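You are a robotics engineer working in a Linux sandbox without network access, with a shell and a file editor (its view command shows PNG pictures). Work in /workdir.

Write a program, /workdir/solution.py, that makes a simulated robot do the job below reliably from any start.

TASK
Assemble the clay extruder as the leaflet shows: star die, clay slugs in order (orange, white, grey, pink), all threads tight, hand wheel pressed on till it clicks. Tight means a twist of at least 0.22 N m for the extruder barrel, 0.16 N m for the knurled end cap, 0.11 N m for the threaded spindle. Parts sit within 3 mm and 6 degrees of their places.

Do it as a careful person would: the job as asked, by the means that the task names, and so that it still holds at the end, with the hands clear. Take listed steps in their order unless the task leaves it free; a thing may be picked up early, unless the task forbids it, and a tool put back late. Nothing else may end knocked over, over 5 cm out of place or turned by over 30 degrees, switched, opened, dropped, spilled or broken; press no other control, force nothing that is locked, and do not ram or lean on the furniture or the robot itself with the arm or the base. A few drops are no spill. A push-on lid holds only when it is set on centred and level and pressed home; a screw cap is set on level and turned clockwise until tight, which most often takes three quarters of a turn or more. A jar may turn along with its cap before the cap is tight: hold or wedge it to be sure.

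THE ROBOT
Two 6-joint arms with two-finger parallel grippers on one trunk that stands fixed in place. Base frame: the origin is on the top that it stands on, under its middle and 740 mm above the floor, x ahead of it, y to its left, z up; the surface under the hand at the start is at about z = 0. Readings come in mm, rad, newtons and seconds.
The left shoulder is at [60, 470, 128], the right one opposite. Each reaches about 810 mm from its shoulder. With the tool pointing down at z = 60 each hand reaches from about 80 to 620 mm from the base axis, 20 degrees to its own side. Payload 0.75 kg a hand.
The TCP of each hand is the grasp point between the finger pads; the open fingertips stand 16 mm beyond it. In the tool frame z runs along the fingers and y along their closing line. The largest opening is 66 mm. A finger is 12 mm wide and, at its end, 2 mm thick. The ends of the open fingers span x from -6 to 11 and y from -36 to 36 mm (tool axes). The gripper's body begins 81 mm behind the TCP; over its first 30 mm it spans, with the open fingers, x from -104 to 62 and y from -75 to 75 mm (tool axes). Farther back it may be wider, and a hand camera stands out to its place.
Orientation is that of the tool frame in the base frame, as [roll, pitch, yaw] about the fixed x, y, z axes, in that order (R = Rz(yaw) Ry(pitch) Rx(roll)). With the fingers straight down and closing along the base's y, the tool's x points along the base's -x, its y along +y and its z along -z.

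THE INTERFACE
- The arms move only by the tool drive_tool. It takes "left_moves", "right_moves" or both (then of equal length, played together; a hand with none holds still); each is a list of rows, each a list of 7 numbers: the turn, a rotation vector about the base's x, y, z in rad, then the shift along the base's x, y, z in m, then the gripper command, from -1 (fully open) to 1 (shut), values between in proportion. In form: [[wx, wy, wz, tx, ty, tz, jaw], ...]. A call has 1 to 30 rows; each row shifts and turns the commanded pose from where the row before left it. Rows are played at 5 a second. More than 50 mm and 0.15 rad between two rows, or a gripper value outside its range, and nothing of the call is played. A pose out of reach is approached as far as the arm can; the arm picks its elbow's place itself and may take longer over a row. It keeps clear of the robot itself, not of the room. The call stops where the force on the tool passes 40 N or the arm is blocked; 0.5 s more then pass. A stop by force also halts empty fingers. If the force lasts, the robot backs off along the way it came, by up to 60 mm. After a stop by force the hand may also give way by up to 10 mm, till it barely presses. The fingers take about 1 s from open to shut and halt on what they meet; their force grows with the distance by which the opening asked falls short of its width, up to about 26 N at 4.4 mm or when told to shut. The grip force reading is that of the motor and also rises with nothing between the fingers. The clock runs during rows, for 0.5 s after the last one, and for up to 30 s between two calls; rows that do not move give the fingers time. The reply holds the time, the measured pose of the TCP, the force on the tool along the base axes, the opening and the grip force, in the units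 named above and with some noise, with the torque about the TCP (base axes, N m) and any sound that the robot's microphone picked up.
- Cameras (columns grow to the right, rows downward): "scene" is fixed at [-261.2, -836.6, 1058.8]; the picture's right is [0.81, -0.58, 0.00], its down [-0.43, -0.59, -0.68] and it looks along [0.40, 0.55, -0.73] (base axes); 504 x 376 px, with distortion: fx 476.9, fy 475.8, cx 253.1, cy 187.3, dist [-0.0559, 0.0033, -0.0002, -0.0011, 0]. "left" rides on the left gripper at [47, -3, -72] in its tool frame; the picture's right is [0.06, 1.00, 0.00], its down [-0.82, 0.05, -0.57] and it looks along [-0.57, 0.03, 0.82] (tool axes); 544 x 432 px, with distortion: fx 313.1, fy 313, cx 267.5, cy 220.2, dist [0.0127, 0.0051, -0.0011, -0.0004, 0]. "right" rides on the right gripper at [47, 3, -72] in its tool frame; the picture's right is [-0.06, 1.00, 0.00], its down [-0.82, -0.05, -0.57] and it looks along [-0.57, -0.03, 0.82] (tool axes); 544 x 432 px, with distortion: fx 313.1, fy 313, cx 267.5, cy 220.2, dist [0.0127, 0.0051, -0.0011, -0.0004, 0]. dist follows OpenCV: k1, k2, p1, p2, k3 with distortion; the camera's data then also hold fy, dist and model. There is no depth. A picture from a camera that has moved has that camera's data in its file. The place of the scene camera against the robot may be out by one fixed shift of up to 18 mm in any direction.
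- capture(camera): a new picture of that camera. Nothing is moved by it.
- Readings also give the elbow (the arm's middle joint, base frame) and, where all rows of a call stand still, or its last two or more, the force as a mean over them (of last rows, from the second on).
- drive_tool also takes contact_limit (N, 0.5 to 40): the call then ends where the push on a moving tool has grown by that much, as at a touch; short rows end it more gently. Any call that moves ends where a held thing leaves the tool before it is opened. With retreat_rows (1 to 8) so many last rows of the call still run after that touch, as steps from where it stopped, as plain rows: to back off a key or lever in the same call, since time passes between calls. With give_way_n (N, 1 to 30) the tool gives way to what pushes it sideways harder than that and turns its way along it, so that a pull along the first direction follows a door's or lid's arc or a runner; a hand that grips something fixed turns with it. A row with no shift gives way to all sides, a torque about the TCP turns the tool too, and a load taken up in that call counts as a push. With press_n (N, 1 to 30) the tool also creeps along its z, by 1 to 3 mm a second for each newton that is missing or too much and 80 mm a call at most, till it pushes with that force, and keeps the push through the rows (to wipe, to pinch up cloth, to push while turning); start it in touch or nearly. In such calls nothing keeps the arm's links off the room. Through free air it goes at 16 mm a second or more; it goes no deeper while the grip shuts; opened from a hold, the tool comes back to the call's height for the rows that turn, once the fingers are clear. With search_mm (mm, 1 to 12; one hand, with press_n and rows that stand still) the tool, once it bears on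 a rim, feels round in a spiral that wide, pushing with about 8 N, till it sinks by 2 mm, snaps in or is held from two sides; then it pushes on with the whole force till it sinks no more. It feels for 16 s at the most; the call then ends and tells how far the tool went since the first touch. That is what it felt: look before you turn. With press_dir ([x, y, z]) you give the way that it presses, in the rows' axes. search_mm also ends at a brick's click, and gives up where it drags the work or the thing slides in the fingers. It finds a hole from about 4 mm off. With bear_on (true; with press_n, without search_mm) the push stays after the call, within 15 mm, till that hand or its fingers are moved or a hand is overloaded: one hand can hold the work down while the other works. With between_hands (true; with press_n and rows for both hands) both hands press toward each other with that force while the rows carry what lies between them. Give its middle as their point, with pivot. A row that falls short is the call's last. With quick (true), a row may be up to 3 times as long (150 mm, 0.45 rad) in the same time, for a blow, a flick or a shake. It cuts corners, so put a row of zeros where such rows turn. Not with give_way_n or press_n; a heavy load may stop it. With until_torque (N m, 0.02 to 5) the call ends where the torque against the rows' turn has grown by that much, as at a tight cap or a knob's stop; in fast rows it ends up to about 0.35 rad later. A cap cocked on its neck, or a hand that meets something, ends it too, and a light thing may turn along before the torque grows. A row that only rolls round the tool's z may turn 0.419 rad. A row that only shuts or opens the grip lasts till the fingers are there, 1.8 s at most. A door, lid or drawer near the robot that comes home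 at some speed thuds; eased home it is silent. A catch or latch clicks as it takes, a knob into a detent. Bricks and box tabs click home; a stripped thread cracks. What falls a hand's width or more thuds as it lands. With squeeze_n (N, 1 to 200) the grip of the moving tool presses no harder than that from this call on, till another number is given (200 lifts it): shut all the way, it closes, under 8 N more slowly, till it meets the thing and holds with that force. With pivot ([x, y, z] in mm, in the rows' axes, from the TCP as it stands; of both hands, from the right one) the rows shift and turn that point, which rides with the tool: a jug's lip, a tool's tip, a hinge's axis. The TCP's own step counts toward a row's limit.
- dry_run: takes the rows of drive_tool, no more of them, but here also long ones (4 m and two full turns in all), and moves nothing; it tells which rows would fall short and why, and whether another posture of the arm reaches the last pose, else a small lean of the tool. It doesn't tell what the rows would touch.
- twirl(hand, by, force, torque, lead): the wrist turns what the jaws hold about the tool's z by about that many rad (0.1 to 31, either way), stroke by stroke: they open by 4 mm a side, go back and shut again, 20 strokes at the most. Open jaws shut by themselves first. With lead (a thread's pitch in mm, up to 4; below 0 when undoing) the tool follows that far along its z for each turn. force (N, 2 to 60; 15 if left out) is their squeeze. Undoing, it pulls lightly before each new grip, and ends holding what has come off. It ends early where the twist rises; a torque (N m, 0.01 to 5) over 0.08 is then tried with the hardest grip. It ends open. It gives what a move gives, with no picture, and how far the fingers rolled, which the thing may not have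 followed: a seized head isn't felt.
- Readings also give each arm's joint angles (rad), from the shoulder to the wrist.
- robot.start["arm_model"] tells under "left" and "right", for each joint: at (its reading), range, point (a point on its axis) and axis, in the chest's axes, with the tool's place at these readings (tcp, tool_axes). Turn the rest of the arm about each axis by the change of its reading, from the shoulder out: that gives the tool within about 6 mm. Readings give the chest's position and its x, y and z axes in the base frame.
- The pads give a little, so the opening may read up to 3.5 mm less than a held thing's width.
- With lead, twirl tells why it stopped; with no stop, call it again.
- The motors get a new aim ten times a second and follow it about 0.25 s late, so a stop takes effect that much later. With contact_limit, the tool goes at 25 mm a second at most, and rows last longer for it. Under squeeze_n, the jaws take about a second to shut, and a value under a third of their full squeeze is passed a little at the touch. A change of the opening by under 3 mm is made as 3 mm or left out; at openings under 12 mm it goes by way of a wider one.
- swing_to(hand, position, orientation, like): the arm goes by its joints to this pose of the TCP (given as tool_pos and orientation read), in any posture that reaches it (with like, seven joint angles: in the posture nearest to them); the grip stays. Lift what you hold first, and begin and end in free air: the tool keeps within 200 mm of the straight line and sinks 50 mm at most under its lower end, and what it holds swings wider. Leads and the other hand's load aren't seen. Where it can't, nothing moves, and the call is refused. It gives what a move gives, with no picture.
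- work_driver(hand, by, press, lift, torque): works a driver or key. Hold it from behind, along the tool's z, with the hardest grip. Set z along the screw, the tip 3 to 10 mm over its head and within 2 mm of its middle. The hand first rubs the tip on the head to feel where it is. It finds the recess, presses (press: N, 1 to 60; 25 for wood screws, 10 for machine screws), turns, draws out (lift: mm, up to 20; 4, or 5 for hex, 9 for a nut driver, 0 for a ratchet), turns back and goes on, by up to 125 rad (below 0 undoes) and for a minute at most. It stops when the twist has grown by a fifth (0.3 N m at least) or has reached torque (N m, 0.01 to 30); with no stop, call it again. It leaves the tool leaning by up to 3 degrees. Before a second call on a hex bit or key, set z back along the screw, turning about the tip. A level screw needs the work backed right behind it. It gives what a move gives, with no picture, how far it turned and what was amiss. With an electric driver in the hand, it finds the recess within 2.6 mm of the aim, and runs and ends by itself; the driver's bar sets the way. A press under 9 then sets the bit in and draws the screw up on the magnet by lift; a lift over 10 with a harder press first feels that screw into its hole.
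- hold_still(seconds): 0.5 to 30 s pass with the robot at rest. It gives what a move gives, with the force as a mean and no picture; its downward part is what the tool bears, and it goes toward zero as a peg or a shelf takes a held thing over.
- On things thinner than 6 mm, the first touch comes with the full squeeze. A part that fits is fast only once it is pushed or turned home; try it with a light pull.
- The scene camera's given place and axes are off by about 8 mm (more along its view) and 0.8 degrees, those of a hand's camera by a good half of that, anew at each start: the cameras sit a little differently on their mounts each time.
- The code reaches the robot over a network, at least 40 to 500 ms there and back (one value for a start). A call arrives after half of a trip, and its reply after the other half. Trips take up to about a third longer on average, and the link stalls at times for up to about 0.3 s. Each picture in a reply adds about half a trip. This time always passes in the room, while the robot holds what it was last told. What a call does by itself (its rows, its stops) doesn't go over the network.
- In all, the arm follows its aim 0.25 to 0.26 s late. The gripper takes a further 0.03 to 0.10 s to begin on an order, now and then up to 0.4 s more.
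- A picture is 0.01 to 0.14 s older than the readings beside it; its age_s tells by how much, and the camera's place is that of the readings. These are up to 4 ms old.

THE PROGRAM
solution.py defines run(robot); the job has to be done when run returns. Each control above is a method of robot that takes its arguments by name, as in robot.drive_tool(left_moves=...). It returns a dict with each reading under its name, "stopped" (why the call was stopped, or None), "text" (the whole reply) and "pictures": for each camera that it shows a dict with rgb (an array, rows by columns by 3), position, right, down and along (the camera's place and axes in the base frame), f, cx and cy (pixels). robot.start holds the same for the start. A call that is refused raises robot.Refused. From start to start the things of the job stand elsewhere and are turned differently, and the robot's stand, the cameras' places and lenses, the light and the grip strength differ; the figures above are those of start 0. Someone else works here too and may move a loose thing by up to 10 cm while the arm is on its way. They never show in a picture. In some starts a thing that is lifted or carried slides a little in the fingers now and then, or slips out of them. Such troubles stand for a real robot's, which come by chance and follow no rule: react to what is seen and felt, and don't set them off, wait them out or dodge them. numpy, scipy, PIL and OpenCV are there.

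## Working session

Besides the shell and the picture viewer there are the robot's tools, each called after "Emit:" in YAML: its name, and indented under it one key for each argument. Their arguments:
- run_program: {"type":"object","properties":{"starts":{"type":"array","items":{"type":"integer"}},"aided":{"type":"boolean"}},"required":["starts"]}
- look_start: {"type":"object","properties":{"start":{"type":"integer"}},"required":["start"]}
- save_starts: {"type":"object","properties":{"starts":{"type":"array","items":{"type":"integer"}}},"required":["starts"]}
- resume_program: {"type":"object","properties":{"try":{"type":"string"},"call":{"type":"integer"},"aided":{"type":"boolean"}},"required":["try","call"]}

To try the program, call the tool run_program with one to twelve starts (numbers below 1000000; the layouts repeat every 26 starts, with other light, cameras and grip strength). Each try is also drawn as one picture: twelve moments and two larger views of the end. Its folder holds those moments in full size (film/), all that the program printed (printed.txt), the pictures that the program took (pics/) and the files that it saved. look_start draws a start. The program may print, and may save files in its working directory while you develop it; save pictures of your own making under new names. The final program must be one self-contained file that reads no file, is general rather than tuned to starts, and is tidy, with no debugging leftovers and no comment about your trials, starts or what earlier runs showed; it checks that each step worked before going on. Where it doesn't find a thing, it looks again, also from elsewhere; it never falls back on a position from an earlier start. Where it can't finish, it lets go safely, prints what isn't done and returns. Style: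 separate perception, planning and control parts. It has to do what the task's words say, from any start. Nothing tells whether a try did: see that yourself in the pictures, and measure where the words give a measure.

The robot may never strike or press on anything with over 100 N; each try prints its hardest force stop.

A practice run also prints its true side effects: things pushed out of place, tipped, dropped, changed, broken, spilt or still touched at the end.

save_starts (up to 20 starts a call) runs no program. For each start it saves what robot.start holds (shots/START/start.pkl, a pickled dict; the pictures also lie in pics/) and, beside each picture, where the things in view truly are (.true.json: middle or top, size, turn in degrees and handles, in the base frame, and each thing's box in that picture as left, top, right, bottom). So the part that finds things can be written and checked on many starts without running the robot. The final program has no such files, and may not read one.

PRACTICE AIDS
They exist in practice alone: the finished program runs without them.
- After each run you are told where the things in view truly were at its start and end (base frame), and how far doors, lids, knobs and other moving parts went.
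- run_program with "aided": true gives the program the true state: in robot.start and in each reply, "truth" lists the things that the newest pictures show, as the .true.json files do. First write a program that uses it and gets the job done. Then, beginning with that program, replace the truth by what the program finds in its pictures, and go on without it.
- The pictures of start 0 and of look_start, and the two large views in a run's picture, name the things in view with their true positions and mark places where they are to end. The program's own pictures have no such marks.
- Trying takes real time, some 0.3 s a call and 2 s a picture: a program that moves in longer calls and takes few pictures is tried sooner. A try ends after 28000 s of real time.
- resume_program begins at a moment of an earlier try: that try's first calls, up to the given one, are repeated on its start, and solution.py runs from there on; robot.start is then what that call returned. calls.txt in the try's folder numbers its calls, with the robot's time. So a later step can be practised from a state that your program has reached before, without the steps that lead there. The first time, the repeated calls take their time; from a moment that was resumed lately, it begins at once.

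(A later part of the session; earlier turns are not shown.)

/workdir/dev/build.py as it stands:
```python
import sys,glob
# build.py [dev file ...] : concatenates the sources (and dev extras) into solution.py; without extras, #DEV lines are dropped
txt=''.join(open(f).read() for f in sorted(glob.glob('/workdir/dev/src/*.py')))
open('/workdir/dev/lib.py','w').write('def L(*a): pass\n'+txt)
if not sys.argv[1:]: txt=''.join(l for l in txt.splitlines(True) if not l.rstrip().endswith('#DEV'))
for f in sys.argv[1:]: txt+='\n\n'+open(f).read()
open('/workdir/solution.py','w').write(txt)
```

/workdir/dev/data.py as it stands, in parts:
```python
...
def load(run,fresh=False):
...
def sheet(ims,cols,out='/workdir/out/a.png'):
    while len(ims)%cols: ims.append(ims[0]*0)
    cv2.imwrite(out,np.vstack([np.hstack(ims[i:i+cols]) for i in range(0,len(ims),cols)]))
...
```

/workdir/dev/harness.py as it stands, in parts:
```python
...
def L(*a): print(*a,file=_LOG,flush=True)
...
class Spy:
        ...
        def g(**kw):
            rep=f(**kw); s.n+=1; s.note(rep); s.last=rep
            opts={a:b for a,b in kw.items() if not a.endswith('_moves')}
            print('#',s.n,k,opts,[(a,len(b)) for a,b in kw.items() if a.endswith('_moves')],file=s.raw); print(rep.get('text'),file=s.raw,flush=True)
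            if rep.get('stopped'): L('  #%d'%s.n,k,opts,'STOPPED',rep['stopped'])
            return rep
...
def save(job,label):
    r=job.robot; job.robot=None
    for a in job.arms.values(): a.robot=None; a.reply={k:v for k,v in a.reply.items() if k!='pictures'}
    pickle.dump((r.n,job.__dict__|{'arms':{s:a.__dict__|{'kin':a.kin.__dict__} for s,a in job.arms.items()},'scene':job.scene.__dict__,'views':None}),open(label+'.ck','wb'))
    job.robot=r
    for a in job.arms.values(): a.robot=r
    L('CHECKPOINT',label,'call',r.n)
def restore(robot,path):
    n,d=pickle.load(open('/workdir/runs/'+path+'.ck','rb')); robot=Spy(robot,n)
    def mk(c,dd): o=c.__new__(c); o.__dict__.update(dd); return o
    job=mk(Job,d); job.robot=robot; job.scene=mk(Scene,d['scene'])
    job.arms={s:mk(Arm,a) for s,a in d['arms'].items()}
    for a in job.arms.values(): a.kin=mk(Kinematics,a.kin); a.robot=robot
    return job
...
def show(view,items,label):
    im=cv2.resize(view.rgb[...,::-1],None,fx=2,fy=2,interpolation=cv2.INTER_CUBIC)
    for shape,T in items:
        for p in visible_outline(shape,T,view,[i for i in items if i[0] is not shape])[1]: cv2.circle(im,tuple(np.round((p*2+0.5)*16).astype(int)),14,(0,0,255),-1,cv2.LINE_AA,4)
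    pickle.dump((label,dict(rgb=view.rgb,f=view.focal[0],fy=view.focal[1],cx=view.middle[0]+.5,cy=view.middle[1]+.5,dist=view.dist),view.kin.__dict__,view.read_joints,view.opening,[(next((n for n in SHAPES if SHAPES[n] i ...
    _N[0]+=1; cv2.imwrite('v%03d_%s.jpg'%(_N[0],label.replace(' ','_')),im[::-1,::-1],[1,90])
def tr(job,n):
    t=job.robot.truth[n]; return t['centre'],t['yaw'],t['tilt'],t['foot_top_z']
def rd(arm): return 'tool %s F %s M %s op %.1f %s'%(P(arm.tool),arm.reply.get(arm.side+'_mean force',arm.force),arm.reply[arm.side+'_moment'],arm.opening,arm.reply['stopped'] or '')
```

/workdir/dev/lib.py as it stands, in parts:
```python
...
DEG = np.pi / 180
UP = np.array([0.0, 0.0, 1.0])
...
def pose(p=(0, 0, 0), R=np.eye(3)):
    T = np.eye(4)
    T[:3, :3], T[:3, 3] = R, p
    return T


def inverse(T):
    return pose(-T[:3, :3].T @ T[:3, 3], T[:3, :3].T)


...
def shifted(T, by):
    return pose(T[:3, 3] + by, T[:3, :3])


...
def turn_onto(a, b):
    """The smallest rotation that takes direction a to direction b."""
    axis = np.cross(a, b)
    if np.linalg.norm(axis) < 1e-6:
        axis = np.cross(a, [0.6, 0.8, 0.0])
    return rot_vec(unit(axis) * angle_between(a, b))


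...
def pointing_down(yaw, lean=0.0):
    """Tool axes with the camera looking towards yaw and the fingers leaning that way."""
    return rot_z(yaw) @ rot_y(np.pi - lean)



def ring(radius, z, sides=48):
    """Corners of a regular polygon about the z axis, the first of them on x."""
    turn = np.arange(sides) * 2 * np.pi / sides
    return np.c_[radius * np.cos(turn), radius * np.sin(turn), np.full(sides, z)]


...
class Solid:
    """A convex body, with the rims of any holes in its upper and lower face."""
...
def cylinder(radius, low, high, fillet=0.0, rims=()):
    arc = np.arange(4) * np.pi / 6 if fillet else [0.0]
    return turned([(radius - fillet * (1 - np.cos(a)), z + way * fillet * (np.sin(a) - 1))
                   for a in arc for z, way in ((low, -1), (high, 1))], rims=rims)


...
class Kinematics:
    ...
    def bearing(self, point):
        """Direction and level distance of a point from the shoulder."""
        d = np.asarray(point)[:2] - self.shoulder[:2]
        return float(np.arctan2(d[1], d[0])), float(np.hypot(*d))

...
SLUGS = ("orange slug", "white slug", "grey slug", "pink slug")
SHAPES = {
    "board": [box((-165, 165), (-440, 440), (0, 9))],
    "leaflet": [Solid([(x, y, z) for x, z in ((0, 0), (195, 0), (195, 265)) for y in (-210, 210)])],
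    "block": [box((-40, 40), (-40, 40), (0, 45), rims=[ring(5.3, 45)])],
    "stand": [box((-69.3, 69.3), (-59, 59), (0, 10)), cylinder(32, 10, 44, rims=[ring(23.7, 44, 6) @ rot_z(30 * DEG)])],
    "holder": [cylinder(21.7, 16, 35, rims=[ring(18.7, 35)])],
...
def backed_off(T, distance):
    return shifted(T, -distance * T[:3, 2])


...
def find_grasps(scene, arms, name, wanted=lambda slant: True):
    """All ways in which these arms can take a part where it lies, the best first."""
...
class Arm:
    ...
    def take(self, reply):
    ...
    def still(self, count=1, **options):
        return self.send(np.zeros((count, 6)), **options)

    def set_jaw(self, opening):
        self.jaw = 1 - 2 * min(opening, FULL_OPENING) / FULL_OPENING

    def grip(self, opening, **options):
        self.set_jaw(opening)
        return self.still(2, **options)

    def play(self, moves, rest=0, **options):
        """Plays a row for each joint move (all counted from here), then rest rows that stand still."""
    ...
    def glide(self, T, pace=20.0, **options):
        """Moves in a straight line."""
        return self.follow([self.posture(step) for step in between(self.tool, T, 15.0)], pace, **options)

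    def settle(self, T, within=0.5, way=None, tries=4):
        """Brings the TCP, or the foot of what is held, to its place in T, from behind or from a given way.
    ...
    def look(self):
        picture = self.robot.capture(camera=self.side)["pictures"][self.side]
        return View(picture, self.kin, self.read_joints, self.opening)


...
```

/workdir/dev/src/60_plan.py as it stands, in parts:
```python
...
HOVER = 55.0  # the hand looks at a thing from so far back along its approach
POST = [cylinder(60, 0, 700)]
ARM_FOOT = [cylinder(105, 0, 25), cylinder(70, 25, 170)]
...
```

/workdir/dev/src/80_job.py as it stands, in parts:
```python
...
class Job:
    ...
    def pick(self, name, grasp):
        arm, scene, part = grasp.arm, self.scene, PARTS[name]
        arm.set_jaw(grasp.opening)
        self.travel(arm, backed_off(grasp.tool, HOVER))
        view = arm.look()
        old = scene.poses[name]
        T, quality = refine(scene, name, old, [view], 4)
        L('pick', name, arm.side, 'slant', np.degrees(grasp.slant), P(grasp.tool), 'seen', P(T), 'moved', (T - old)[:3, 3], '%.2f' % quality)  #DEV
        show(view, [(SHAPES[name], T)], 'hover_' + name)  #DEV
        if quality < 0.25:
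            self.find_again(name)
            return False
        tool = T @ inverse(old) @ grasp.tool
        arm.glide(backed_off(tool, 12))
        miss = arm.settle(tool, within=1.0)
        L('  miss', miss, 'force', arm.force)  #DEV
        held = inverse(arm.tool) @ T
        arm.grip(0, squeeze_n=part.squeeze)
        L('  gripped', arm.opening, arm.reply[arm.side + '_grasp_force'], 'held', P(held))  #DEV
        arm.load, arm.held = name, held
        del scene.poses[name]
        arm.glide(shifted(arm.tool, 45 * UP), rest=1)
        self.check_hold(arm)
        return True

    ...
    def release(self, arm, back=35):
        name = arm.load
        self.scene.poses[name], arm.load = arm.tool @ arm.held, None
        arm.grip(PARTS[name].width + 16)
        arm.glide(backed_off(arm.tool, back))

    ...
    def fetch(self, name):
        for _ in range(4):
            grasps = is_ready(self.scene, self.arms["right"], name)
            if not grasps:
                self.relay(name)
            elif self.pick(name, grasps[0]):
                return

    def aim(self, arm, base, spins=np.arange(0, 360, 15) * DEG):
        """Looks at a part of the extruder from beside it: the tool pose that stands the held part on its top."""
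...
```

```bash
cd /workdir/runs/023_start0; cat log.txt printed.txt
```

```text
[ 0.13 -1.1  -1.64] tool [ 305.3 -148.   151.6] tilt 0.4 yaw -127.2 F [-0.7  0.4  1.8] M [-0.03, 0.05, 0.05] op 51.1  [ 0.92  0.17  1.61 -0.    1.36 -0.  ]
([300.0, -148.0, 111.0], -135.0, 0, [63.0, 158.0]) ([300.0, -148.0, 55.0], -98.0, 0, [37.0, 72.0])
  #173 twirl {'hand': 'right', 'by': 31, 'force': 15, 'torque': 0.3, 'lead': 2} STOPPED the twist at the wrist rose to the torque asked for
tool [ 306.3 -147.6  151.6] tilt 0.8 yaw -111.7 F [-0.4, -0.75, -0.39] M [-0.01, 0.0, 0.0] op 51.8 the twist at the wrist rose to the torque asked for [ 0.92  0.19  1.59  0.    1.38 -0.28] 
fingers rolled: 3.787
strokes: 4
stopped: the twist at the wrist rose to the torque asked for
([301.0, -147.0, 110.0], 177.0, 0, [63.0, 158.0]) ([301.0, -147.0, 55.0], -98.0, 0, [37.0, 72.0])
CHECKPOINT twirled call 174
tool [ 306.5 -147.2  151.7] tilt 0.7 yaw -111.7 F [0.18, 0.43, 1.77] M [-0.11, 0.0, 0.0] op 32.9 
tool [ 306.2 -147.6  151.6] tilt 0.8 yaw -112.4 F [-0.33, -0.83, -0.04] M [0.07, -0.06, 0.02] op 32.9  ([301.0, -148.0, 111.0], 176.0, 0) -98.0 -98.0 
tool [ 306.3 -147.4  151.6] tilt 0.8 yaw -113.4 F [0.29, 0.53, 2.05] M [-0.15, 0.04, 0.09] op 32.9  ([301.0, -147.0, 111.0], 175.0, 0) -99.0 -98.0 
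tool [ 306.3 -147.4  151.5] tilt 0.8 yaw -114.4 F [0.49, 0.61, 3.3] M [-0.15, 0.02, 0.11] op 32.9  ([301.0, -148.0, 111.0], 174.0, 0) -101.0 -98.0 
tool [ 306.3 -147.4  151.6] tilt 0.7 yaw -115.1 F [-0.07, -0.84, 1.85] M [-0.11, -0.03, 0.36] op 32.9  ([301.0, -148.0, 111.0], 173.0, 0) -101.0 -98.0 
tool [ 306.1 -147.6  151.6] tilt 0.8 yaw -116.1 F [-0.33, -1.05, -0.18] M [0.11, -0.12, 0.45] op 32.9  ([301.0, -148.0, 111.0], 173.0, 0) -101.0 -98.0 
tool [ 305.9 -147.2  151.6] tilt 0.7 yaw -117.2 F [0.11, -0.01, 0.11] M [-0.04, 0.11, 0.4] op 32.9  ([300.0, -147.0, 111.0], 172.0, 0) -101.0 -98.0 
tool [ 305.9 -147.   151.5] tilt 0.6 yaw -118.2 F [0.94, 0.0, 2.23] M [-0.03, 0.01, 0.43] op 33.0  ([300.0, -147.0, 110.0], 172.0, 0) -101.0 -98.0 
tool [ 305.6 -147.4  151.6] tilt 0.8 yaw -119.5 F [-0.42, -1.41, 0.29] M [0.06, -0.08, 0.4] op 33.1  ([300.0, -148.0, 110.0], 172.0, 0) -101.0 -98.0 
tool [ 305.7 -147.2  151.5] tilt 0.7 yaw -120.6 F [0.2, -0.29, 0.3] M [-0.05, 0.07, 0.38] op 33.1  ([300.0, -148.0, 110.0], 172.0, 0) -101.0 -98.0 
tool [ 305.8 -147.1  151.5] tilt 0.7 yaw -122.0 F [0.49, 0.02, 0.04] M [0.09, -0.05, 0.38] op 33.3  ([300.0, -148.0, 110.0], 171.0, 0) -101.0 -98.0 
tool [ 306.  -146.9  151.5] tilt 0.6 yaw -123.1 F [0.45, -0.65, 0.53] M [-0.05, 0.04, 0.36] op 33.4  ([300.0, -148.0, 110.0], 171.0, 0) -101.0 -98.0 
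tool [ 305.8 -147.2  151.5] tilt 0.7 yaw -124.1 F [-0.08, -0.55, -0.12] M [0.03, -0.04, 0.36] op 33.4  ([300.0, -148.0, 110.0], 171.0, 0) -101.0 -98.0 
tool [ 306.  -147.   151.5] tilt 0.7 yaw -125.1 F [0.01, -0.31, 0.33] M [-0.04, 0.06, 0.37] op 33.4  ([300.0, -147.0, 110.0], 171.0, 0) -101.0 -98.0 
tool [ 305.8 -147.3  151.6] tilt 0.7 yaw -126.1 F [-0.64, -1.44, -0.06] M [0.08, -0.04, 0.31] op 33.4  ([300.0, -148.0, 110.0], 171.0, 0) -101.0 -98.0 
tool [ 306.2 -146.8  151.6] tilt 0.7 yaw -127.3 F [-0.45, -0.64, -0.28] M [-0.03, 0.0, 0.03] op 50.5  ([300.0, -148.0, 110.0], 171.0, 0, [63.0, 158.0]) ([300.0, -148.0, 55.0], -101.0, 0, [37.0, 72.0])
```

```bash
cd /workdir/dev
python3 - <<'E'
s=open('src/80_job.py').read()
s=s.replace("        old = scene.poses[name]\n","        old = grasp.tool @ grasp.held\n")
s=s.replace("""        tool = T @ inverse(old) @ grasp.tool
""","""        T = pose(T[:3, 3], turn_onto(old[:3, 2], T[:3, 2]) @ old[:3, :3])
        tool = T @ inverse(grasp.held)
""")
open('src/80_job.py','w').write(s)
E
cat > x5.py <<'E'
def run(robot):
    job=restore(robot,'023_start0/twirled'); sc=job.scene; arm=job.arms['right']; robot=job.robot
    H=sc.poses['holder']; sc.poses['barrel']=H@pose([0,0,26]); arm.set_jaw(52)
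    arm.glide(backed_off(arm.tool,45))
    for name in (*SLUGS,'piston'):
        job.fetch(name)
        tool=job.aim(arm,'barrel')
        arm.glide(shifted(tool,12*UP)); L('miss',arm.settle(shifted(tool,-2.5*UP),0.5),rd(arm))
        v=arm.look(); show(v,[(SHAPES['barrel'],sc.poses['barrel']),(SHAPES[name],v.tool@arm.held)],'entry')
        job.release(arm,45); del sc.poses[name]
        arm.glide(shifted(arm.tool,arm.tool[:3,:3]@[-32,0,0]),rest=2)
        v=arm.look(); show(v,[(SHAPES['barrel'],sc.poses['barrel'])],'out'); L(name in robot.truth and tr(job,name))
        save(job,name.split()[0])
E
python3 build.py harness.py x5.py
```

```text
(no output)
```

Emit:
resume_program:
  try: "023_start0"
  call: 174
  aided: true

```text
start 0: the program crashed; ended at 532 s after 49 calls; force stops 0; side effects: none; picture: runs/024_start0/film.png
truly, at the start (base frame, mm): cast extruder stand middle [300.0, -148.0, 31.0], turned -98.0 degrees; six-sided die holder middle [240.0, 126.0, 27.0], turned -90.0 degrees; star die middle [141.0, 134.0, 9.0], turned 88.0 degrees; orange clay slug middle [144.0, -110.0, 13.0], turned -38.0 degrees; white clay slug middle [195.0, -402.0, 17.0], turned 18.0 degrees; grey clay slug middle [99.0, -22.0, 8.0], turned -73.0 degrees; pink clay slug middle [458.0, -50.0, 17.0], turned -152.0 degrees; extruder piston middle [281.0, -404.0, 18.0], turned 66.0 degrees; extruder barrel middle [342.0, 75.0, 26.0], turned 73.0 degrees; knurled end cap middle [436.0, -115.0, 21.0], turned -55.0 degrees; threaded spindle middle [397.0, -413.0, 20.0], turned -68.0 degrees; hand wheel middle [396.0, 279.0, 19.0], turned -14.0 degrees; extruder ware board middle [320.0, -35.0, 5.0], turned -90.0 degrees; spindle block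 middle [389.0, -305.0, 32.0], turned -90.0 degrees; clay extruder leaflet middle [594.0, -50.0, 133.0], turned -90.0 degrees; sealed red paint pot middle [616.0, -477.0, 31.0], turned -78.0 degrees
truly, at the end (base frame, mm): cast extruder stand middle [300.0, -148.0, 31.0], turned -98.0 degrees; white clay slug middle [300.0, -147.0, 87.0], turned 57.0 degrees; grey clay slug middle [99.0, -22.0, 8.0], turned -73.0 degrees; pink clay slug middle [458.0, -50.0, 17.0], turned -152.0 degrees; extruder piston middle [281.0, -404.0, 18.0], turned 66.0 degrees; extruder barrel middle [301.0, -147.0, 110.0], turned 177.0 degrees; knurled end cap middle [436.0, -115.0, 21.0], turned -55.0 degrees; threaded spindle middle [397.0, -413.0, 20.0], turned -68.0 degrees; hand wheel middle [396.0, 279.0, 19.0], turned -14.0 degrees; extruder ware board middle [320.0, -35.0, 5.0], turned -90.0 degrees; spindle block middle [389.0, -305.0, 32.0], turned -90.0 degrees; clay extruder leaflet middle [594.0, -50.0, 133.0], turned -90.0 degrees; square die middle [241.0, 291.0, 14.0], turned -90.0 degrees; terracotta pinch bowl middle [616.0, 453.0, 26.0], turned -90.0 degrees
Traceback (most recent call last):
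  File "solution.py", line 1430, in run
    job.fetch(name)
    ~~~~~~~~~^^^^^^
  File "solution.py", line 1355, in fetch
    self.relay(name)
    ~~~~~~~~~~^^^^^^
  File "solution.py", line 1349, in relay
    raise Trouble(f"no hand can take the {name}")
<run_path>.Trouble: no hand can take the grey slug
```

```bash
cd /workdir/runs/024_start0; cat log.txt printed.txt; ls *.jpg | tr '\n' ' '
```

```text
pick orange slug right slant 0.0 [ 148.6 -112.    24.7] tilt 11.2 yaw -131.9 seen [ 150.6 -110.7    5.9] tilt 13.3 yaw 48.4 moved [-1.02  2.44  1.48] 0.48
  miss [-0.5   0.53 -0.28] force [-0.4  0.5  0.5]
  gripped 28.2 2.9 held [ 1.4  0.8 20.7] tilt 0.2 yaw -179.8
  in hand [ 2.4  0.6 20.6] tilt 0.2 yaw -179.8 [ 0. -0. -1.] 0.29 opening 28.2
  set down [-0.62 -0.42  0.11] tool [ 111.7 -157.3   21. ] tilt 0.2 yaw -104.5 F [-0.1 -0.3  1.9] M [0.02, 0.01, 0.03] op 28.1 
pick orange slug right slant 0.0 [ 111.  -158.1   20.9] tilt 0.0 yaw -104.7 seen [ 111.2 -158.2    0.4] tilt 0.0 yaw 75.3 moved [0.61 1.37 0.03] 0.41
  miss [ 0.4  -0.32 -0.99] force [0.8 0.2 1. ]
  gripped 26.6 5.9 held [ 1.9 -0.4 21.5] tilt 0.5 yaw -179.9
  in hand [ 0.6 -0.4 21.2] tilt 1.6 yaw -179.9 [-0.03  0.   -1.  ] 0.30 opening 26.6
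  in hand [ 0.9 -0.3 21. ] tilt 2.6 yaw -179.9 [-0.05  0.   -1.  ] 0.34 opening 26.6
  aim barrel [ 304.8 -149.3   63.6] tilt 0.0 yaw 81.4 moved [-0.6  -0.25  0.14] 0.70
miss [-0.33  0.25  0.66] tool [ 304.9 -149.5  176.5] tilt 2.7 yaw -135.0 F [ 1.  -0.1  1.8] M [-0.01, 0.03, 0.06] op 26.6 
([301.0, -147.0, 71.0], -41.0, 0, [63.0, 79.0])
CHECKPOINT orange call 205
pick white slug right slant 0.0 [ 199.1 -401.8   29.7] tilt 0.0 yaw -156.0 seen [ 197.3 -403.9    9.2] tilt 0.0 yaw 24.0 moved [-0.41 -1.49  0.04] 0.32
  miss [0.23 0.16 1.03] force [-0.5  0.8 -0.1]
  gripped 26.6 5.5 held [ 1.1  0.  19.5] tilt 0.3 yaw 179.8
  in hand [-0.7 -0.5 18.7] tilt 2.2 yaw 179.8 [ 0.04  0.   -1.  ] 0.33 opening 26.6
  in hand [-0.5 -0.2 18.3] tilt 2.9 yaw 179.8 [ 0.05  0.   -1.  ] 0.42 opening 26.6
  aim barrel [ 304.5 -149.1   63.8] tilt 0.0 yaw 81.4 moved [-0.34  0.21  0.18] 0.66
miss [ 0.04 -0.14 -1.04] tool [ 304.5 -148.7  175.7] tilt 2.7 yaw -120.1 F [0.5 0.  1. ] M [-0.03, 0.05, 0.01] op 26.6 
([300.0, -147.0, 87.0], 57.0, 0, [79.0, 95.0])
CHECKPOINT white call 223
Traceback (most recent call last):
  File "solution.py", line 1430, in run
    job.fetch(name)
    ~~~~~~~~~^^^^^^
  File "solution.py", line 1355, in fetch
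    self.relay(name)
    ~~~~~~~~~~^^^^^^
  File "solution.py", line 1349, in relay
    raise Trouble(f"no hand can take the {name}")
<run_path>.Trouble: no hand can take the grey slug
v001_hover_orange_slug.jpg v002_held_orange_slug.jpg v003_hover_orange_slug.jpg v004_held_orange_slug.jpg v005_held_orange_slug.jpg v006_aim_orange_slug.jpg v007_entry.jpg v008_out.jpg v009_hover_white_slug.jpg v010_held_white_slug.jpg v011_held_white_slug.jpg v012_aim_white_slug.jpg v013_entry.jpg v014_out.jpg 
```

```bash
cd /workdir/runs/024_start0; python3 - <<'E'
import cv2,glob,numpy as np
ims=[cv2.resize(cv2.imread(f)[330:864,280:1000],None,fx=.6,fy=.6,interpolation=cv2.INTER_AREA) for f in sorted(glob.glob('v*.jpg')) if f[:4] in ('v001','v002','v003','v004','v006','v007','v008','v009','v010','v012','v013','v014')]
cv2.imwrite('/workdir/out/a.png',np.vstack([np.hstack(ims[i:i+4]) for i in range(0,12,4)]))
E
```

```text
(no output)
```

View /workdir/out/a.png

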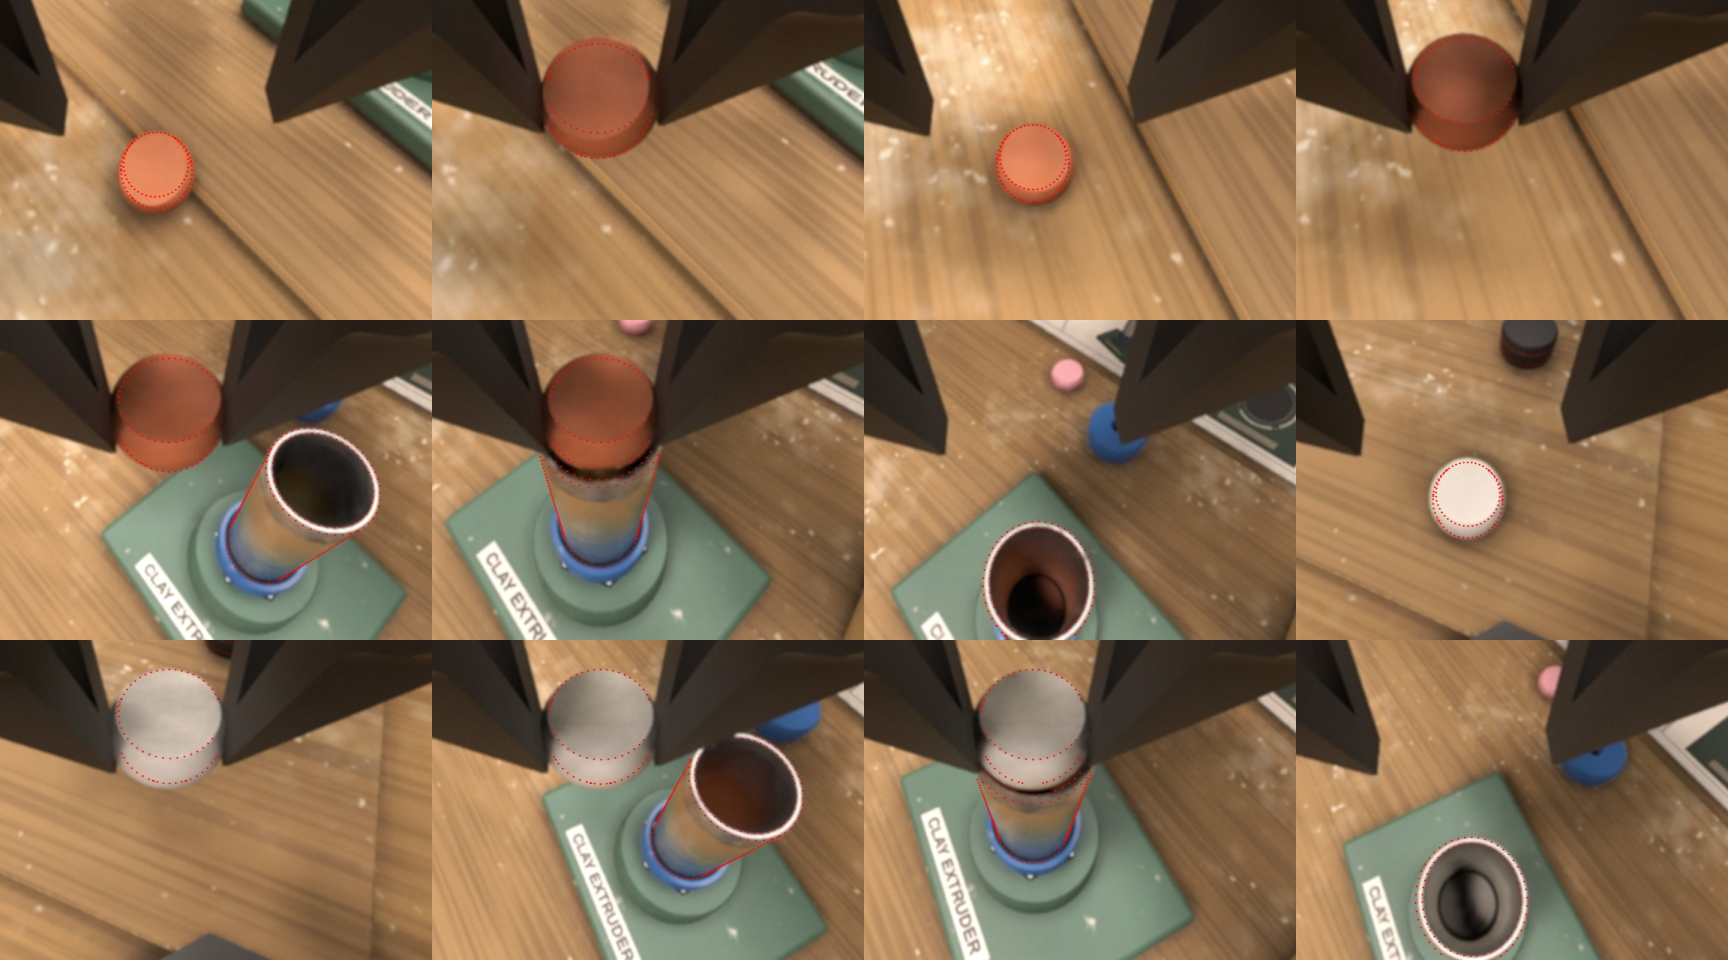

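```bash
cd /workdir; python3 - <<'E'
import sys,json; sys.path.insert(0,'dev')
from data import *
ims=[]
for s in (0,5,13):
    st=pickle.load(open(f'shots/{s}/start.pkl','rb')); p=st['pictures']['scene']
    im=cv2.resize(p['rgb'][...,::-1],None,fx=4,fy=4,interpolation=cv2.INTER_CUBIC)
    R=np.array([p['right'],p['down'],p['along']]); K=np.array([[p['f'],0,p['cx']-.5],[0,p['fy'],p['cy']-.5],[0,0,1]])
    pts=np.vstack([ring(50,0,24),ring(50,25,24),*[ring(24,z,16) for z in (60,150,250,350,450,550,650)]])
    uv=cv2.projectPoints((pts-p['position'])@R.T,np.zeros(3),np.zeros(3),K,np.array(p['dist']))[0][:,0]
    for u in uv: cv2.circle(im,tuple(np.round(u*4+1.5).astype(int)),2,(0,0,255),-1)
    ims.append(cv2.resize(im[0:1100,0:900],None,fx=.66,fy=.66)); print(st['chest position'],st['arm_model']['right']['point'][:2])
sheet(ims,3)
E
```

```text
[-0.0, -0.0, 128.2] [[60.0, -470.0, -48.0], [60.0, -470.0, 0.0]]
[0.2, 0.0, 128.1] [[60.0, -470.0, -48.0], [60.0, -470.0, 0.0]]
[-0.1, 0.0, 128.0] [[60.0, -470.0, -48.0], [60.0, -470.0, 0.0]]
```

View /workdir/out/a.png

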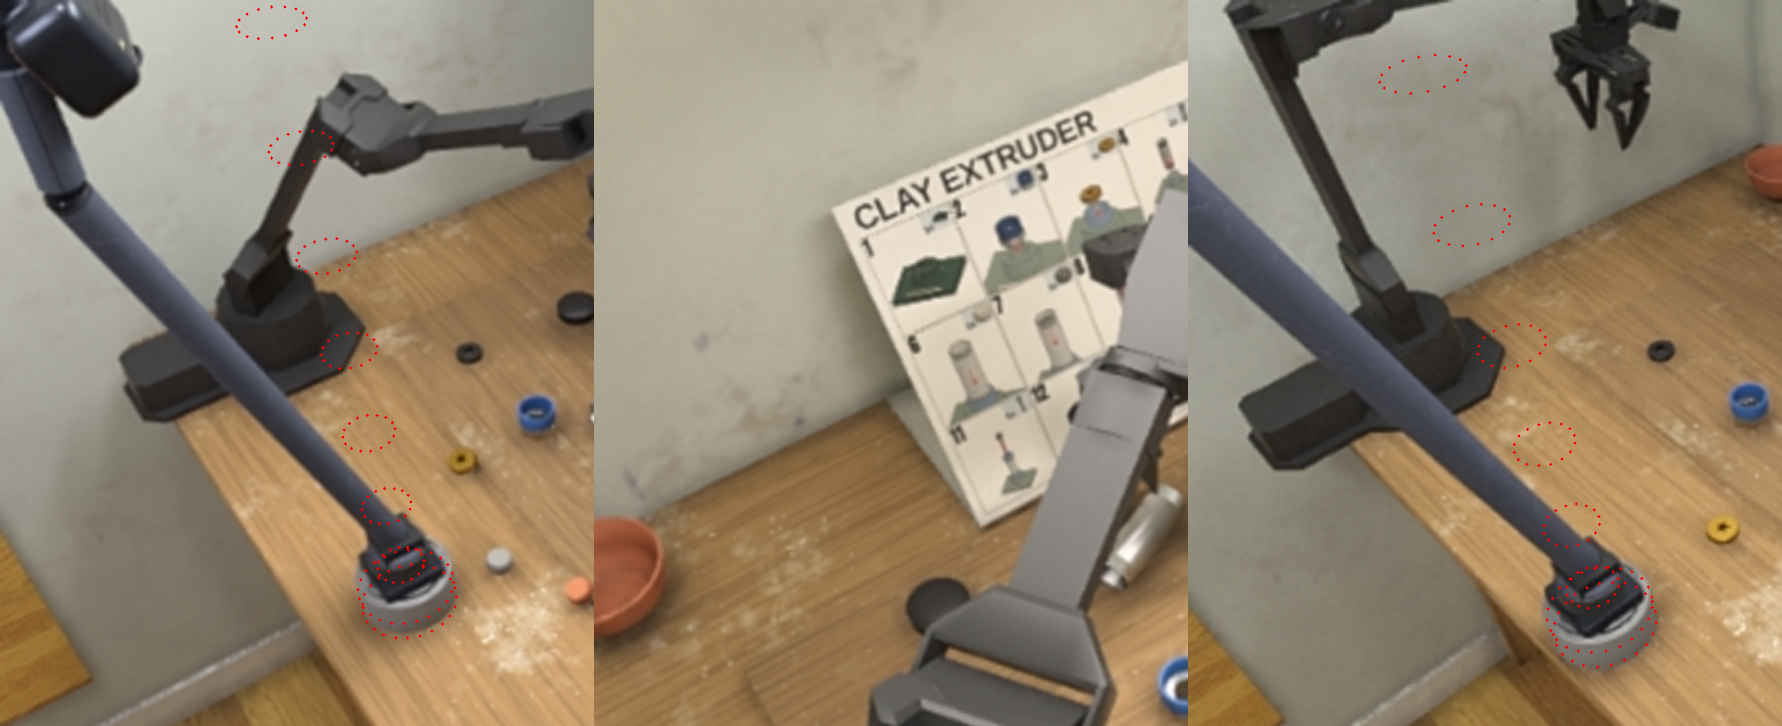

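```bash
cd /workdir; python3 - <<'E'
import sys,json; sys.path.insert(0,'dev')
from data import *
def hit(s,px):
    p=pickle.load(open(f'shots/{s}/start.pkl','rb'))['pictures']['scene']; R=np.array([p['right'],p['down'],p['along']]); K=np.array([[p['f'],0,p['cx']-.5],[0,p['fy'],p['cy']-.5],[0,0,1]])
    xy=cv2.undistortPoints(np.array([[np.array(px)/.66/4]]),K,np.array(p['dist']))[0,0]; d=np.r_[xy,1]@R; e=np.array(p['position']); return e-d*e[1]/d[1]
print(hit(0,(68,200)),hit(0,(385,520)),hit(0,(80,50)),hit(13,(10,200)),hit(13,(385,545)))
ims=[]
for s in range(26):
    st=pickle.load(open(f'shots/{s}/start.pkl','rb')); p=st['pictures']['scene']
    R=np.array([p['right'],p['down'],p['along']]); K=np.array([[p['f'],0,p['cx']-.5],[0,p['fy'],p['cy']-.5],[0,0,1]])
    u=cv2.projectPoints((np.array([[0,0,100.]])-p['position'])@R.T,np.zeros(3),np.zeros(3),K,np.array(p['dist']))[0][0,0]
    if 0<u[0]<504 and 0<u[1]<376 and len(ims)<10: ims.append(cv2.resize(cv2.getRectSubPix(np.ascontiguousarray(p['rgb'][...,::-1]),(100,120),tuple(u)),None,fx=3,fy=3,interpolation=cv2.INTER_CUBIC)); print(s,np.round(p['position']),end='; ')
sheet(ims,5)
E
```

```text
[-169.32    0.    570.13] [ -4.     0.   129.76] [-128.17    0.    668.89] [-137.37    0.    530.13] [ -4.12   0.   124.19]
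0 [-261. -837. 1059.]; 1 [-189. -449.  753.]; 2 [ -328. -1049.  1298.]; 3 [101. 491. 788.]; 4 [ -85.  -58. 1005.]; 5 [-134.  341.  918.]; 6 [  -15. -1050.   783.]; 7 [-283. -524.  659.]; 8 [-115. -130.  968.]; 9 [  -5. -155. 1052.]; 
```

View /workdir/out/a.png

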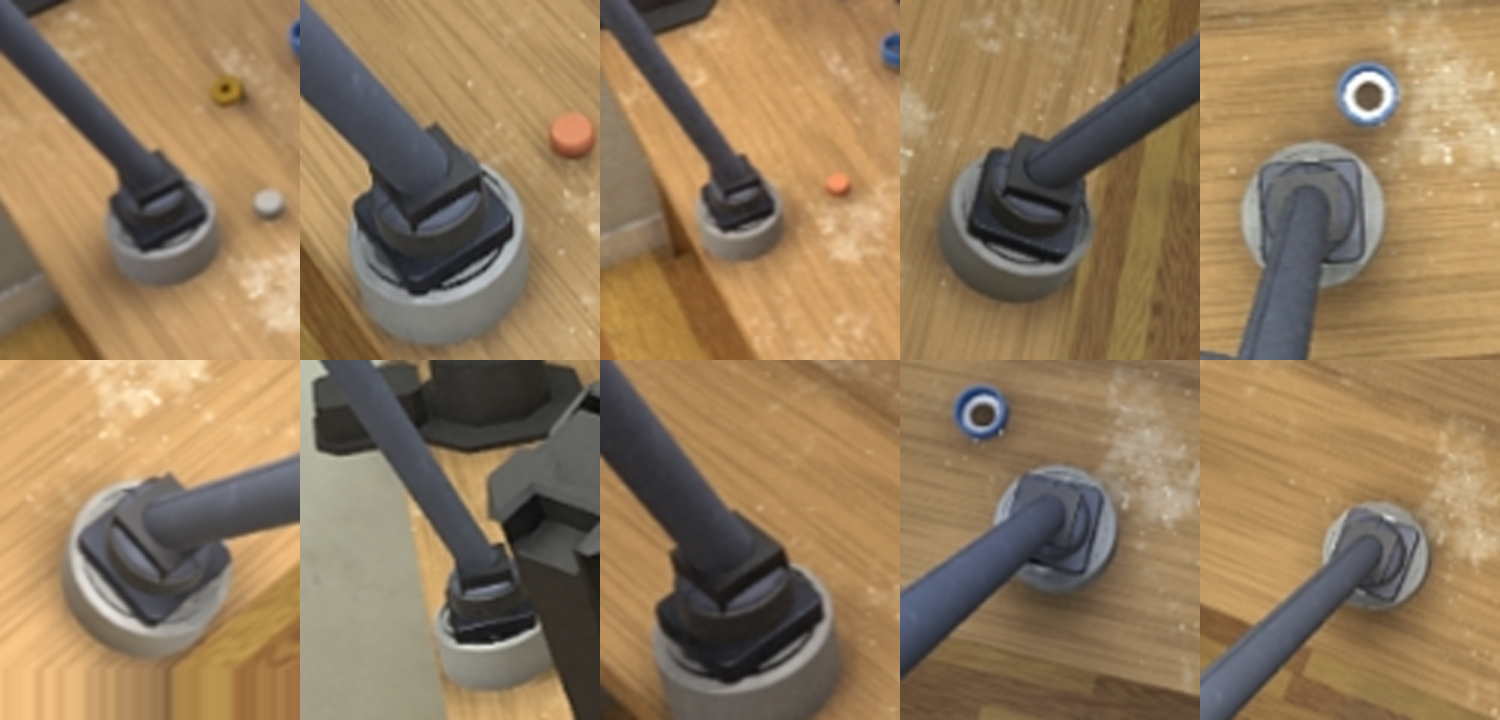

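```bash
cd /workdir/dev; python3 - <<'E'
s=open('src/60_plan.py').read()
s=s.replace("POST = [cylinder(60, 0, 700)]","POST = [cylinder(53, 0, 72), cylinder(36, 72, 132), Solid(np.vstack([ring(25, 120), ring(25, 580) - [170, 0, 0]]))]")
open('src/60_plan.py','w').write(s)
E
cat > x5.py <<'E'
def run(robot):
    job=restore(robot,'024_start0/white'); sc=job.scene; arm=job.arms['right']; robot=job.robot
    for name in (*SLUGS[2:],'piston'):
        job.fetch(name)
        tool=job.aim(arm,'barrel')
        arm.glide(shifted(tool,12*UP)); L('miss',arm.settle(shifted(tool,-2.5*UP),0.5),rd(arm))
        v=arm.look(); show(v,[(SHAPES['barrel'],sc.poses['barrel']),(SHAPES[name],v.tool@arm.held)],'entry')
        job.release(arm,45); del sc.poses[name]
        arm.glide(shifted(arm.tool,arm.tool[:3,:3]@[-25,0,0]),rest=2)
        v=arm.look(); show(v,[(SHAPES['barrel'],sc.poses['barrel'])],'out'); L(name in robot.truth and tr(job,name))
        save(job,name.split()[0])
    job.fetch('cap')
    tool=job.aim(arm,'barrel')
    arm.glide(shifted(tool,12*UP)); L('miss',arm.settle(shifted(tool,2*UP),0.5),rd(arm))
    save(job,'cap_entry')
    for i in range(2): arm.still(8,press_n=4); L(rd(arm))
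    v=arm.look(); show(v,[(SHAPES['barrel'],sc.poses['barrel']),(SHAPES['cap'],v.tool@arm.held)],'entry'); L(tr(job,'cap'))
    job.release(arm,0); L(rd(arm)); z=arm.tool[2,3]
    T=pose([*sc.poses['barrel'][:2,3],z],pointing_down(arm.kin.bearing(arm.tool[:3,3])[0]))
    L(arm.settle(T,0.5),rd(arm),arm.joints); arm.look(); L(tr(job,'cap'),tr(job,'barrel'))
    save(job,'cap_on')
    for i in range(3):
        rep=arm.take(robot.twirl(hand='right',by=31,force=15,torque=0.26,lead=2)); L(rd(arm),arm.joints,rep['text'].split('1.0]]')[-1])
        v=arm.look(); L(tr(job,'cap'),tr(job,'barrel'))
        if rep['stopped']: break
    save(job,'twirled')
    arm.grip(0,squeeze_n=200); arm.still(3); L(rd(arm))
    for i in range(8):
        arm.play([[0,0,0,0,0,0.035]],rest=2); v=arm.look(); L(rd(arm),tr(job,'cap')[:3],tr(job,'barrel')[1],tr(job,'stand')[1],arm.reply['text'].split('1.0]]')[-1])
        if abs(arm.reply['right_moment'][2])>0.75: break
    arm.grip(66); arm.glide(backed_off(arm.tool,45),rest=2); v=arm.look(); show(v,[(SHAPES['cap'],sc.poses['barrel']@pose([0,0,85]))],'out'); L(tr(job,'cap'),tr(job,'barrel'))
    save(job,'cap')
E
python3 build.py harness.py x5.py
```

```text
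(no output)
```

Emit:
resume_program:
  try: "024_start0"
  call: 223
  aided: true

```text
start 0: the program crashed; ended at 532 s after 0 calls; force stops 0; side effects: none; picture: runs/025_start0/film.png
truly, at the start (base frame, mm): cast extruder stand middle [300.0, -148.0, 31.0], turned -98.0 degrees; six-sided die holder middle [240.0, 126.0, 27.0], turned -90.0 degrees; star die middle [141.0, 134.0, 9.0], turned 88.0 degrees; orange clay slug middle [144.0, -110.0, 13.0], turned -38.0 degrees; white clay slug middle [195.0, -402.0, 17.0], turned 18.0 degrees; grey clay slug middle [99.0, -22.0, 8.0], turned -73.0 degrees; pink clay slug middle [458.0, -50.0, 17.0], turned -152.0 degrees; extruder piston middle [281.0, -404.0, 18.0], turned 66.0 degrees; extruder barrel middle [342.0, 75.0, 26.0], turned 73.0 degrees; knurled end cap middle [436.0, -115.0, 21.0], turned -55.0 degrees; threaded spindle middle [397.0, -413.0, 20.0], turned -68.0 degrees; hand wheel middle [396.0, 279.0, 19.0], turned -14.0 degrees; extruder ware board middle [320.0, -35.0, 5.0], turned -90.0 degrees; spindle block middle [389.0, -305.0, 32.0], turned -90.0 degrees; clay extruder leaflet middle [594.0, -50.0, 133.0], turned -90.0 degrees; sealed red paint pot middle [616.0, -477.0, 31.0], turned -78.0 degrees
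truly, at the end (base frame, mm): cast extruder stand middle [300.0, -148.0, 31.0], turned -98.0 degrees; white clay slug middle [300.0, -147.0, 87.0], turned 57.0 degrees; grey clay slug middle [99.0, -22.0, 8.0], turned -73.0 degrees; pink clay slug middle [458.0, -50.0, 17.0], turned -152.0 degrees; extruder piston middle [281.0, -404.0, 18.0], turned 66.0 degrees; extruder barrel middle [301.0, -147.0, 110.0], turned 177.0 degrees; knurled end cap middle [436.0, -115.0, 21.0], turned -55.0 degrees; threaded spindle middle [397.0, -413.0, 20.0], turned -68.0 degrees; hand wheel middle [396.0, 279.0, 19.0], turned -14.0 degrees; extruder ware board middle [320.0, -35.0, 5.0], turned -90.0 degrees; spindle block middle [389.0, -305.0, 32.0], turned -90.0 degrees; clay extruder leaflet middle [594.0, -50.0, 133.0], turned -90.0 degrees; square die middle [241.0, 291.0, 14.0], turned -90.0 degrees; terracotta pinch bowl middle [616.0, 453.0, 26.0], turned -90.0 degrees
Traceback (most recent call last):
  File "solution.py", line 1428, in run
    job.fetch(name)
    ~~~~~~~~~^^^^^^
  File "solution.py", line 1355, in fetch
    self.relay(name)
    ~~~~~~~~~~^^^^^^
  File "solution.py", line 1349, in relay
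    raise Trouble(f"no hand can take the {name}")
<run_path>.Trouble: no hand can take the grey slug
```

```bash
cd /workdir/runs/025_start0; cat log.txt printed.txt; cat > /workdir/dev/c.py <<'E'
import cv2,glob,numpy as np,sys
fs=sys.argv[2:]; n=int(sys.argv[1])
ims=[cv2.resize(cv2.imread(f)[300:864,220:940],None,fx=.5,fy=.5,interpolation=cv2.INTER_AREA) for f in fs]
for i,f in zip(ims,fs): cv2.putText(i,f.split('/')[-1][:-4],(5,15),0,0.5,(0,255,255),1)
while len(ims)%n: ims.append(ims[0]*0)
cv2.imwrite('/workdir/out/a.png',np.vstack([np.hstack(ims[i:i+n]) for i in range(0,len(ims),n)]))
E
python3 /workdir/dev/c.py 4 $(ls v*.jpg | tail -12)
```

```text
Traceback (most recent call last):
  File "solution.py", line 1428, in run
    job.fetch(name)
    ~~~~~~~~~^^^^^^
  File "solution.py", line 1355, in fetch
    self.relay(name)
    ~~~~~~~~~~^^^^^^
  File "solution.py", line 1349, in relay
    raise Trouble(f"no hand can take the {name}")
<run_path>.Trouble: no hand can take the grey slugls: cannot access 'v*.jpg': No such file or directory
Traceback (most recent call last):
  File "/workdir/dev/c.py", line 6, in <module>
    cv2.imwrite('/workdir/out/a.png',np.vstack([np.hstack(ims[i:i+n]) for i in range(0,len(ims),n)]))
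                                     ~~~~~~~~~^^^^^^^^^^^^^^^^^^^^^^^^^^^^^^^^^^^^^^^^^^^^^^^^^^^^^^
ValueError: need at least one array to concatenate
```

View /workdir/out/a.png

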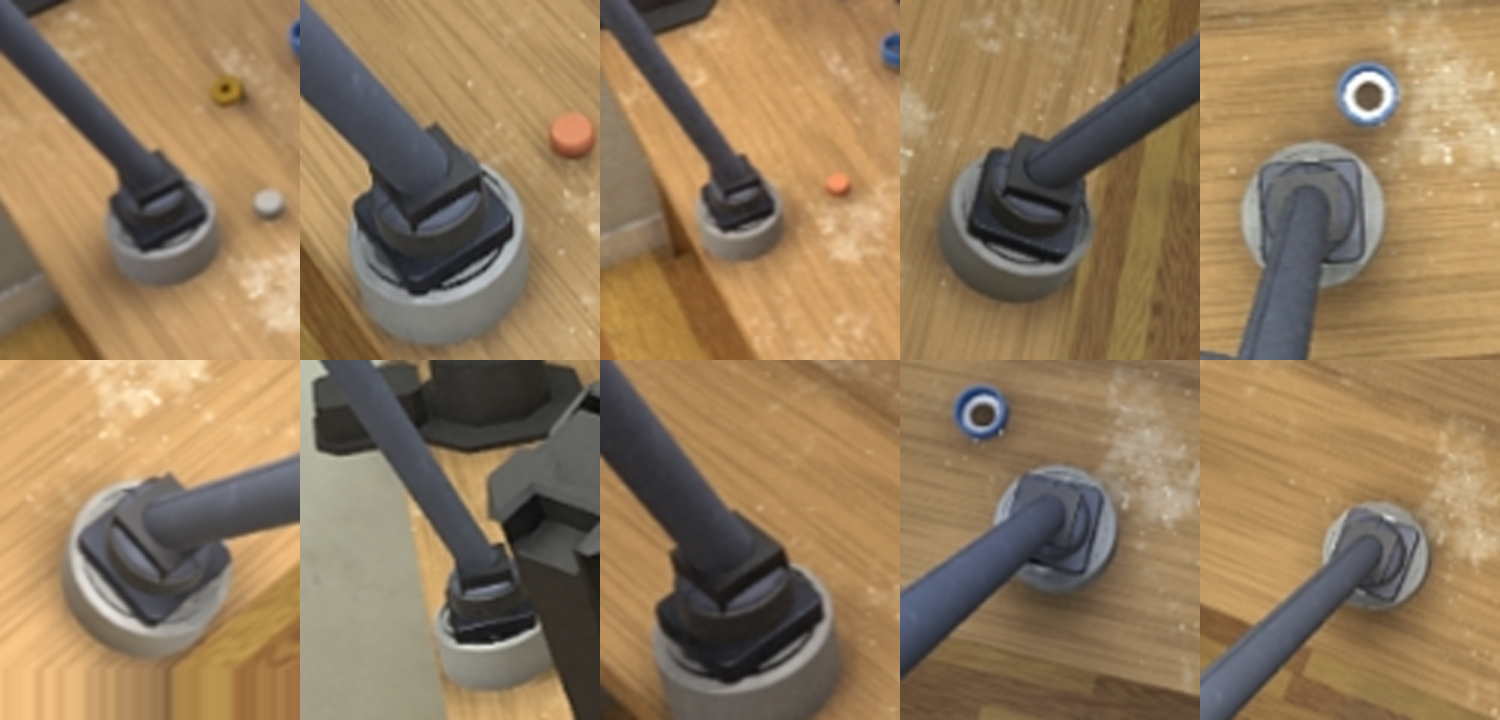

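```bash
cd /workdir/dev; cat > off.py <<'E'
import sys; sys.path.insert(0,'/workdir/dev')
from data import *
def mk(c,dd): o=c.__new__(c); o.__dict__.update(dd); return o
def ck(path):
    n,d=pickle.load(open('/workdir/runs/'+path+'.ck','rb'))
    job=mk(Job,d); job.scene=mk(Scene,d['scene']); job.arms={s:mk(Arm,a) for s,a in d['arms'].items()}
    for a in job.arms.values(): a.kin=mk(Kinematics,a.kin)
    return job
E
python3 - <<'E'
from off import *
job=ck('024_start0/white'); sc=job.scene
print(sc.clutter[:len(sc.clutter)//3,:2].astype(int).tolist())
sc.clutter=sc.clutter[:0]
print([(g.arm.side,round(g.cost,2),round(g.slant/DEG)) for g in find_grasps(sc,job.arms.values(),'grey slug')[:5]])
E
```

```text
[[110, -360], [110, 360], [120, -360], [120, 360], [130, -370], [130, 370], [140, -380], [140, 380], [160, -400], [170, -420], [170, 420], [180, 420], [180, 430], [180, 440], [180, 450], [180, 460], [590, 440], [590, 450], [590, 460], [590, 470], [590, 480], [600, 420], [600, 430], [600, 440], [600, 450], [600, 460], [600, 470], [600, 480], [600, 490], [610, 410], [610, 420], [610, 430], [610, 440], [610, 450], [610, 460], [610, 470], [610, 480], [610, 490], [610, 500], [620, 410], [620, 420], [620, 430], [620, 440], [620, 450], [620, 460], [620, 470], [620, 480], [620, 490], [620, 500], [630, 410], [630, 420], [630, 430], [630, 440], [630, 450], [630, 460], [630, 470], [630, 480], [630, 490], [630, 500], [640, 410], [640, 420], [640, 430], [640, 440], [640, 450], [640, 460], [640, 470], [640, 480], [640, 490], [640, 500], [650, 410], [650, 420], [650, 430], [650, 440], [650, 450], [650, 460], [650, 470], [650, 480], [650, 490], [660, 410], [660, 420], [660, 430], [660, 440], [660, 450], [660, 460], [660, 470], [660, 480], [660, 490], [670, 410], [670, 420], [670, 430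], [670, 440], [670, 450], [670, 460], [670, 470], [670, 480], [680, 420], [680, 430], [680, 440], [680, 450], [680, 460], [680, 470], [680, 480], [690, 430], [690, 440], [690, 450], [690, 460], [690, 470]]
[]
```

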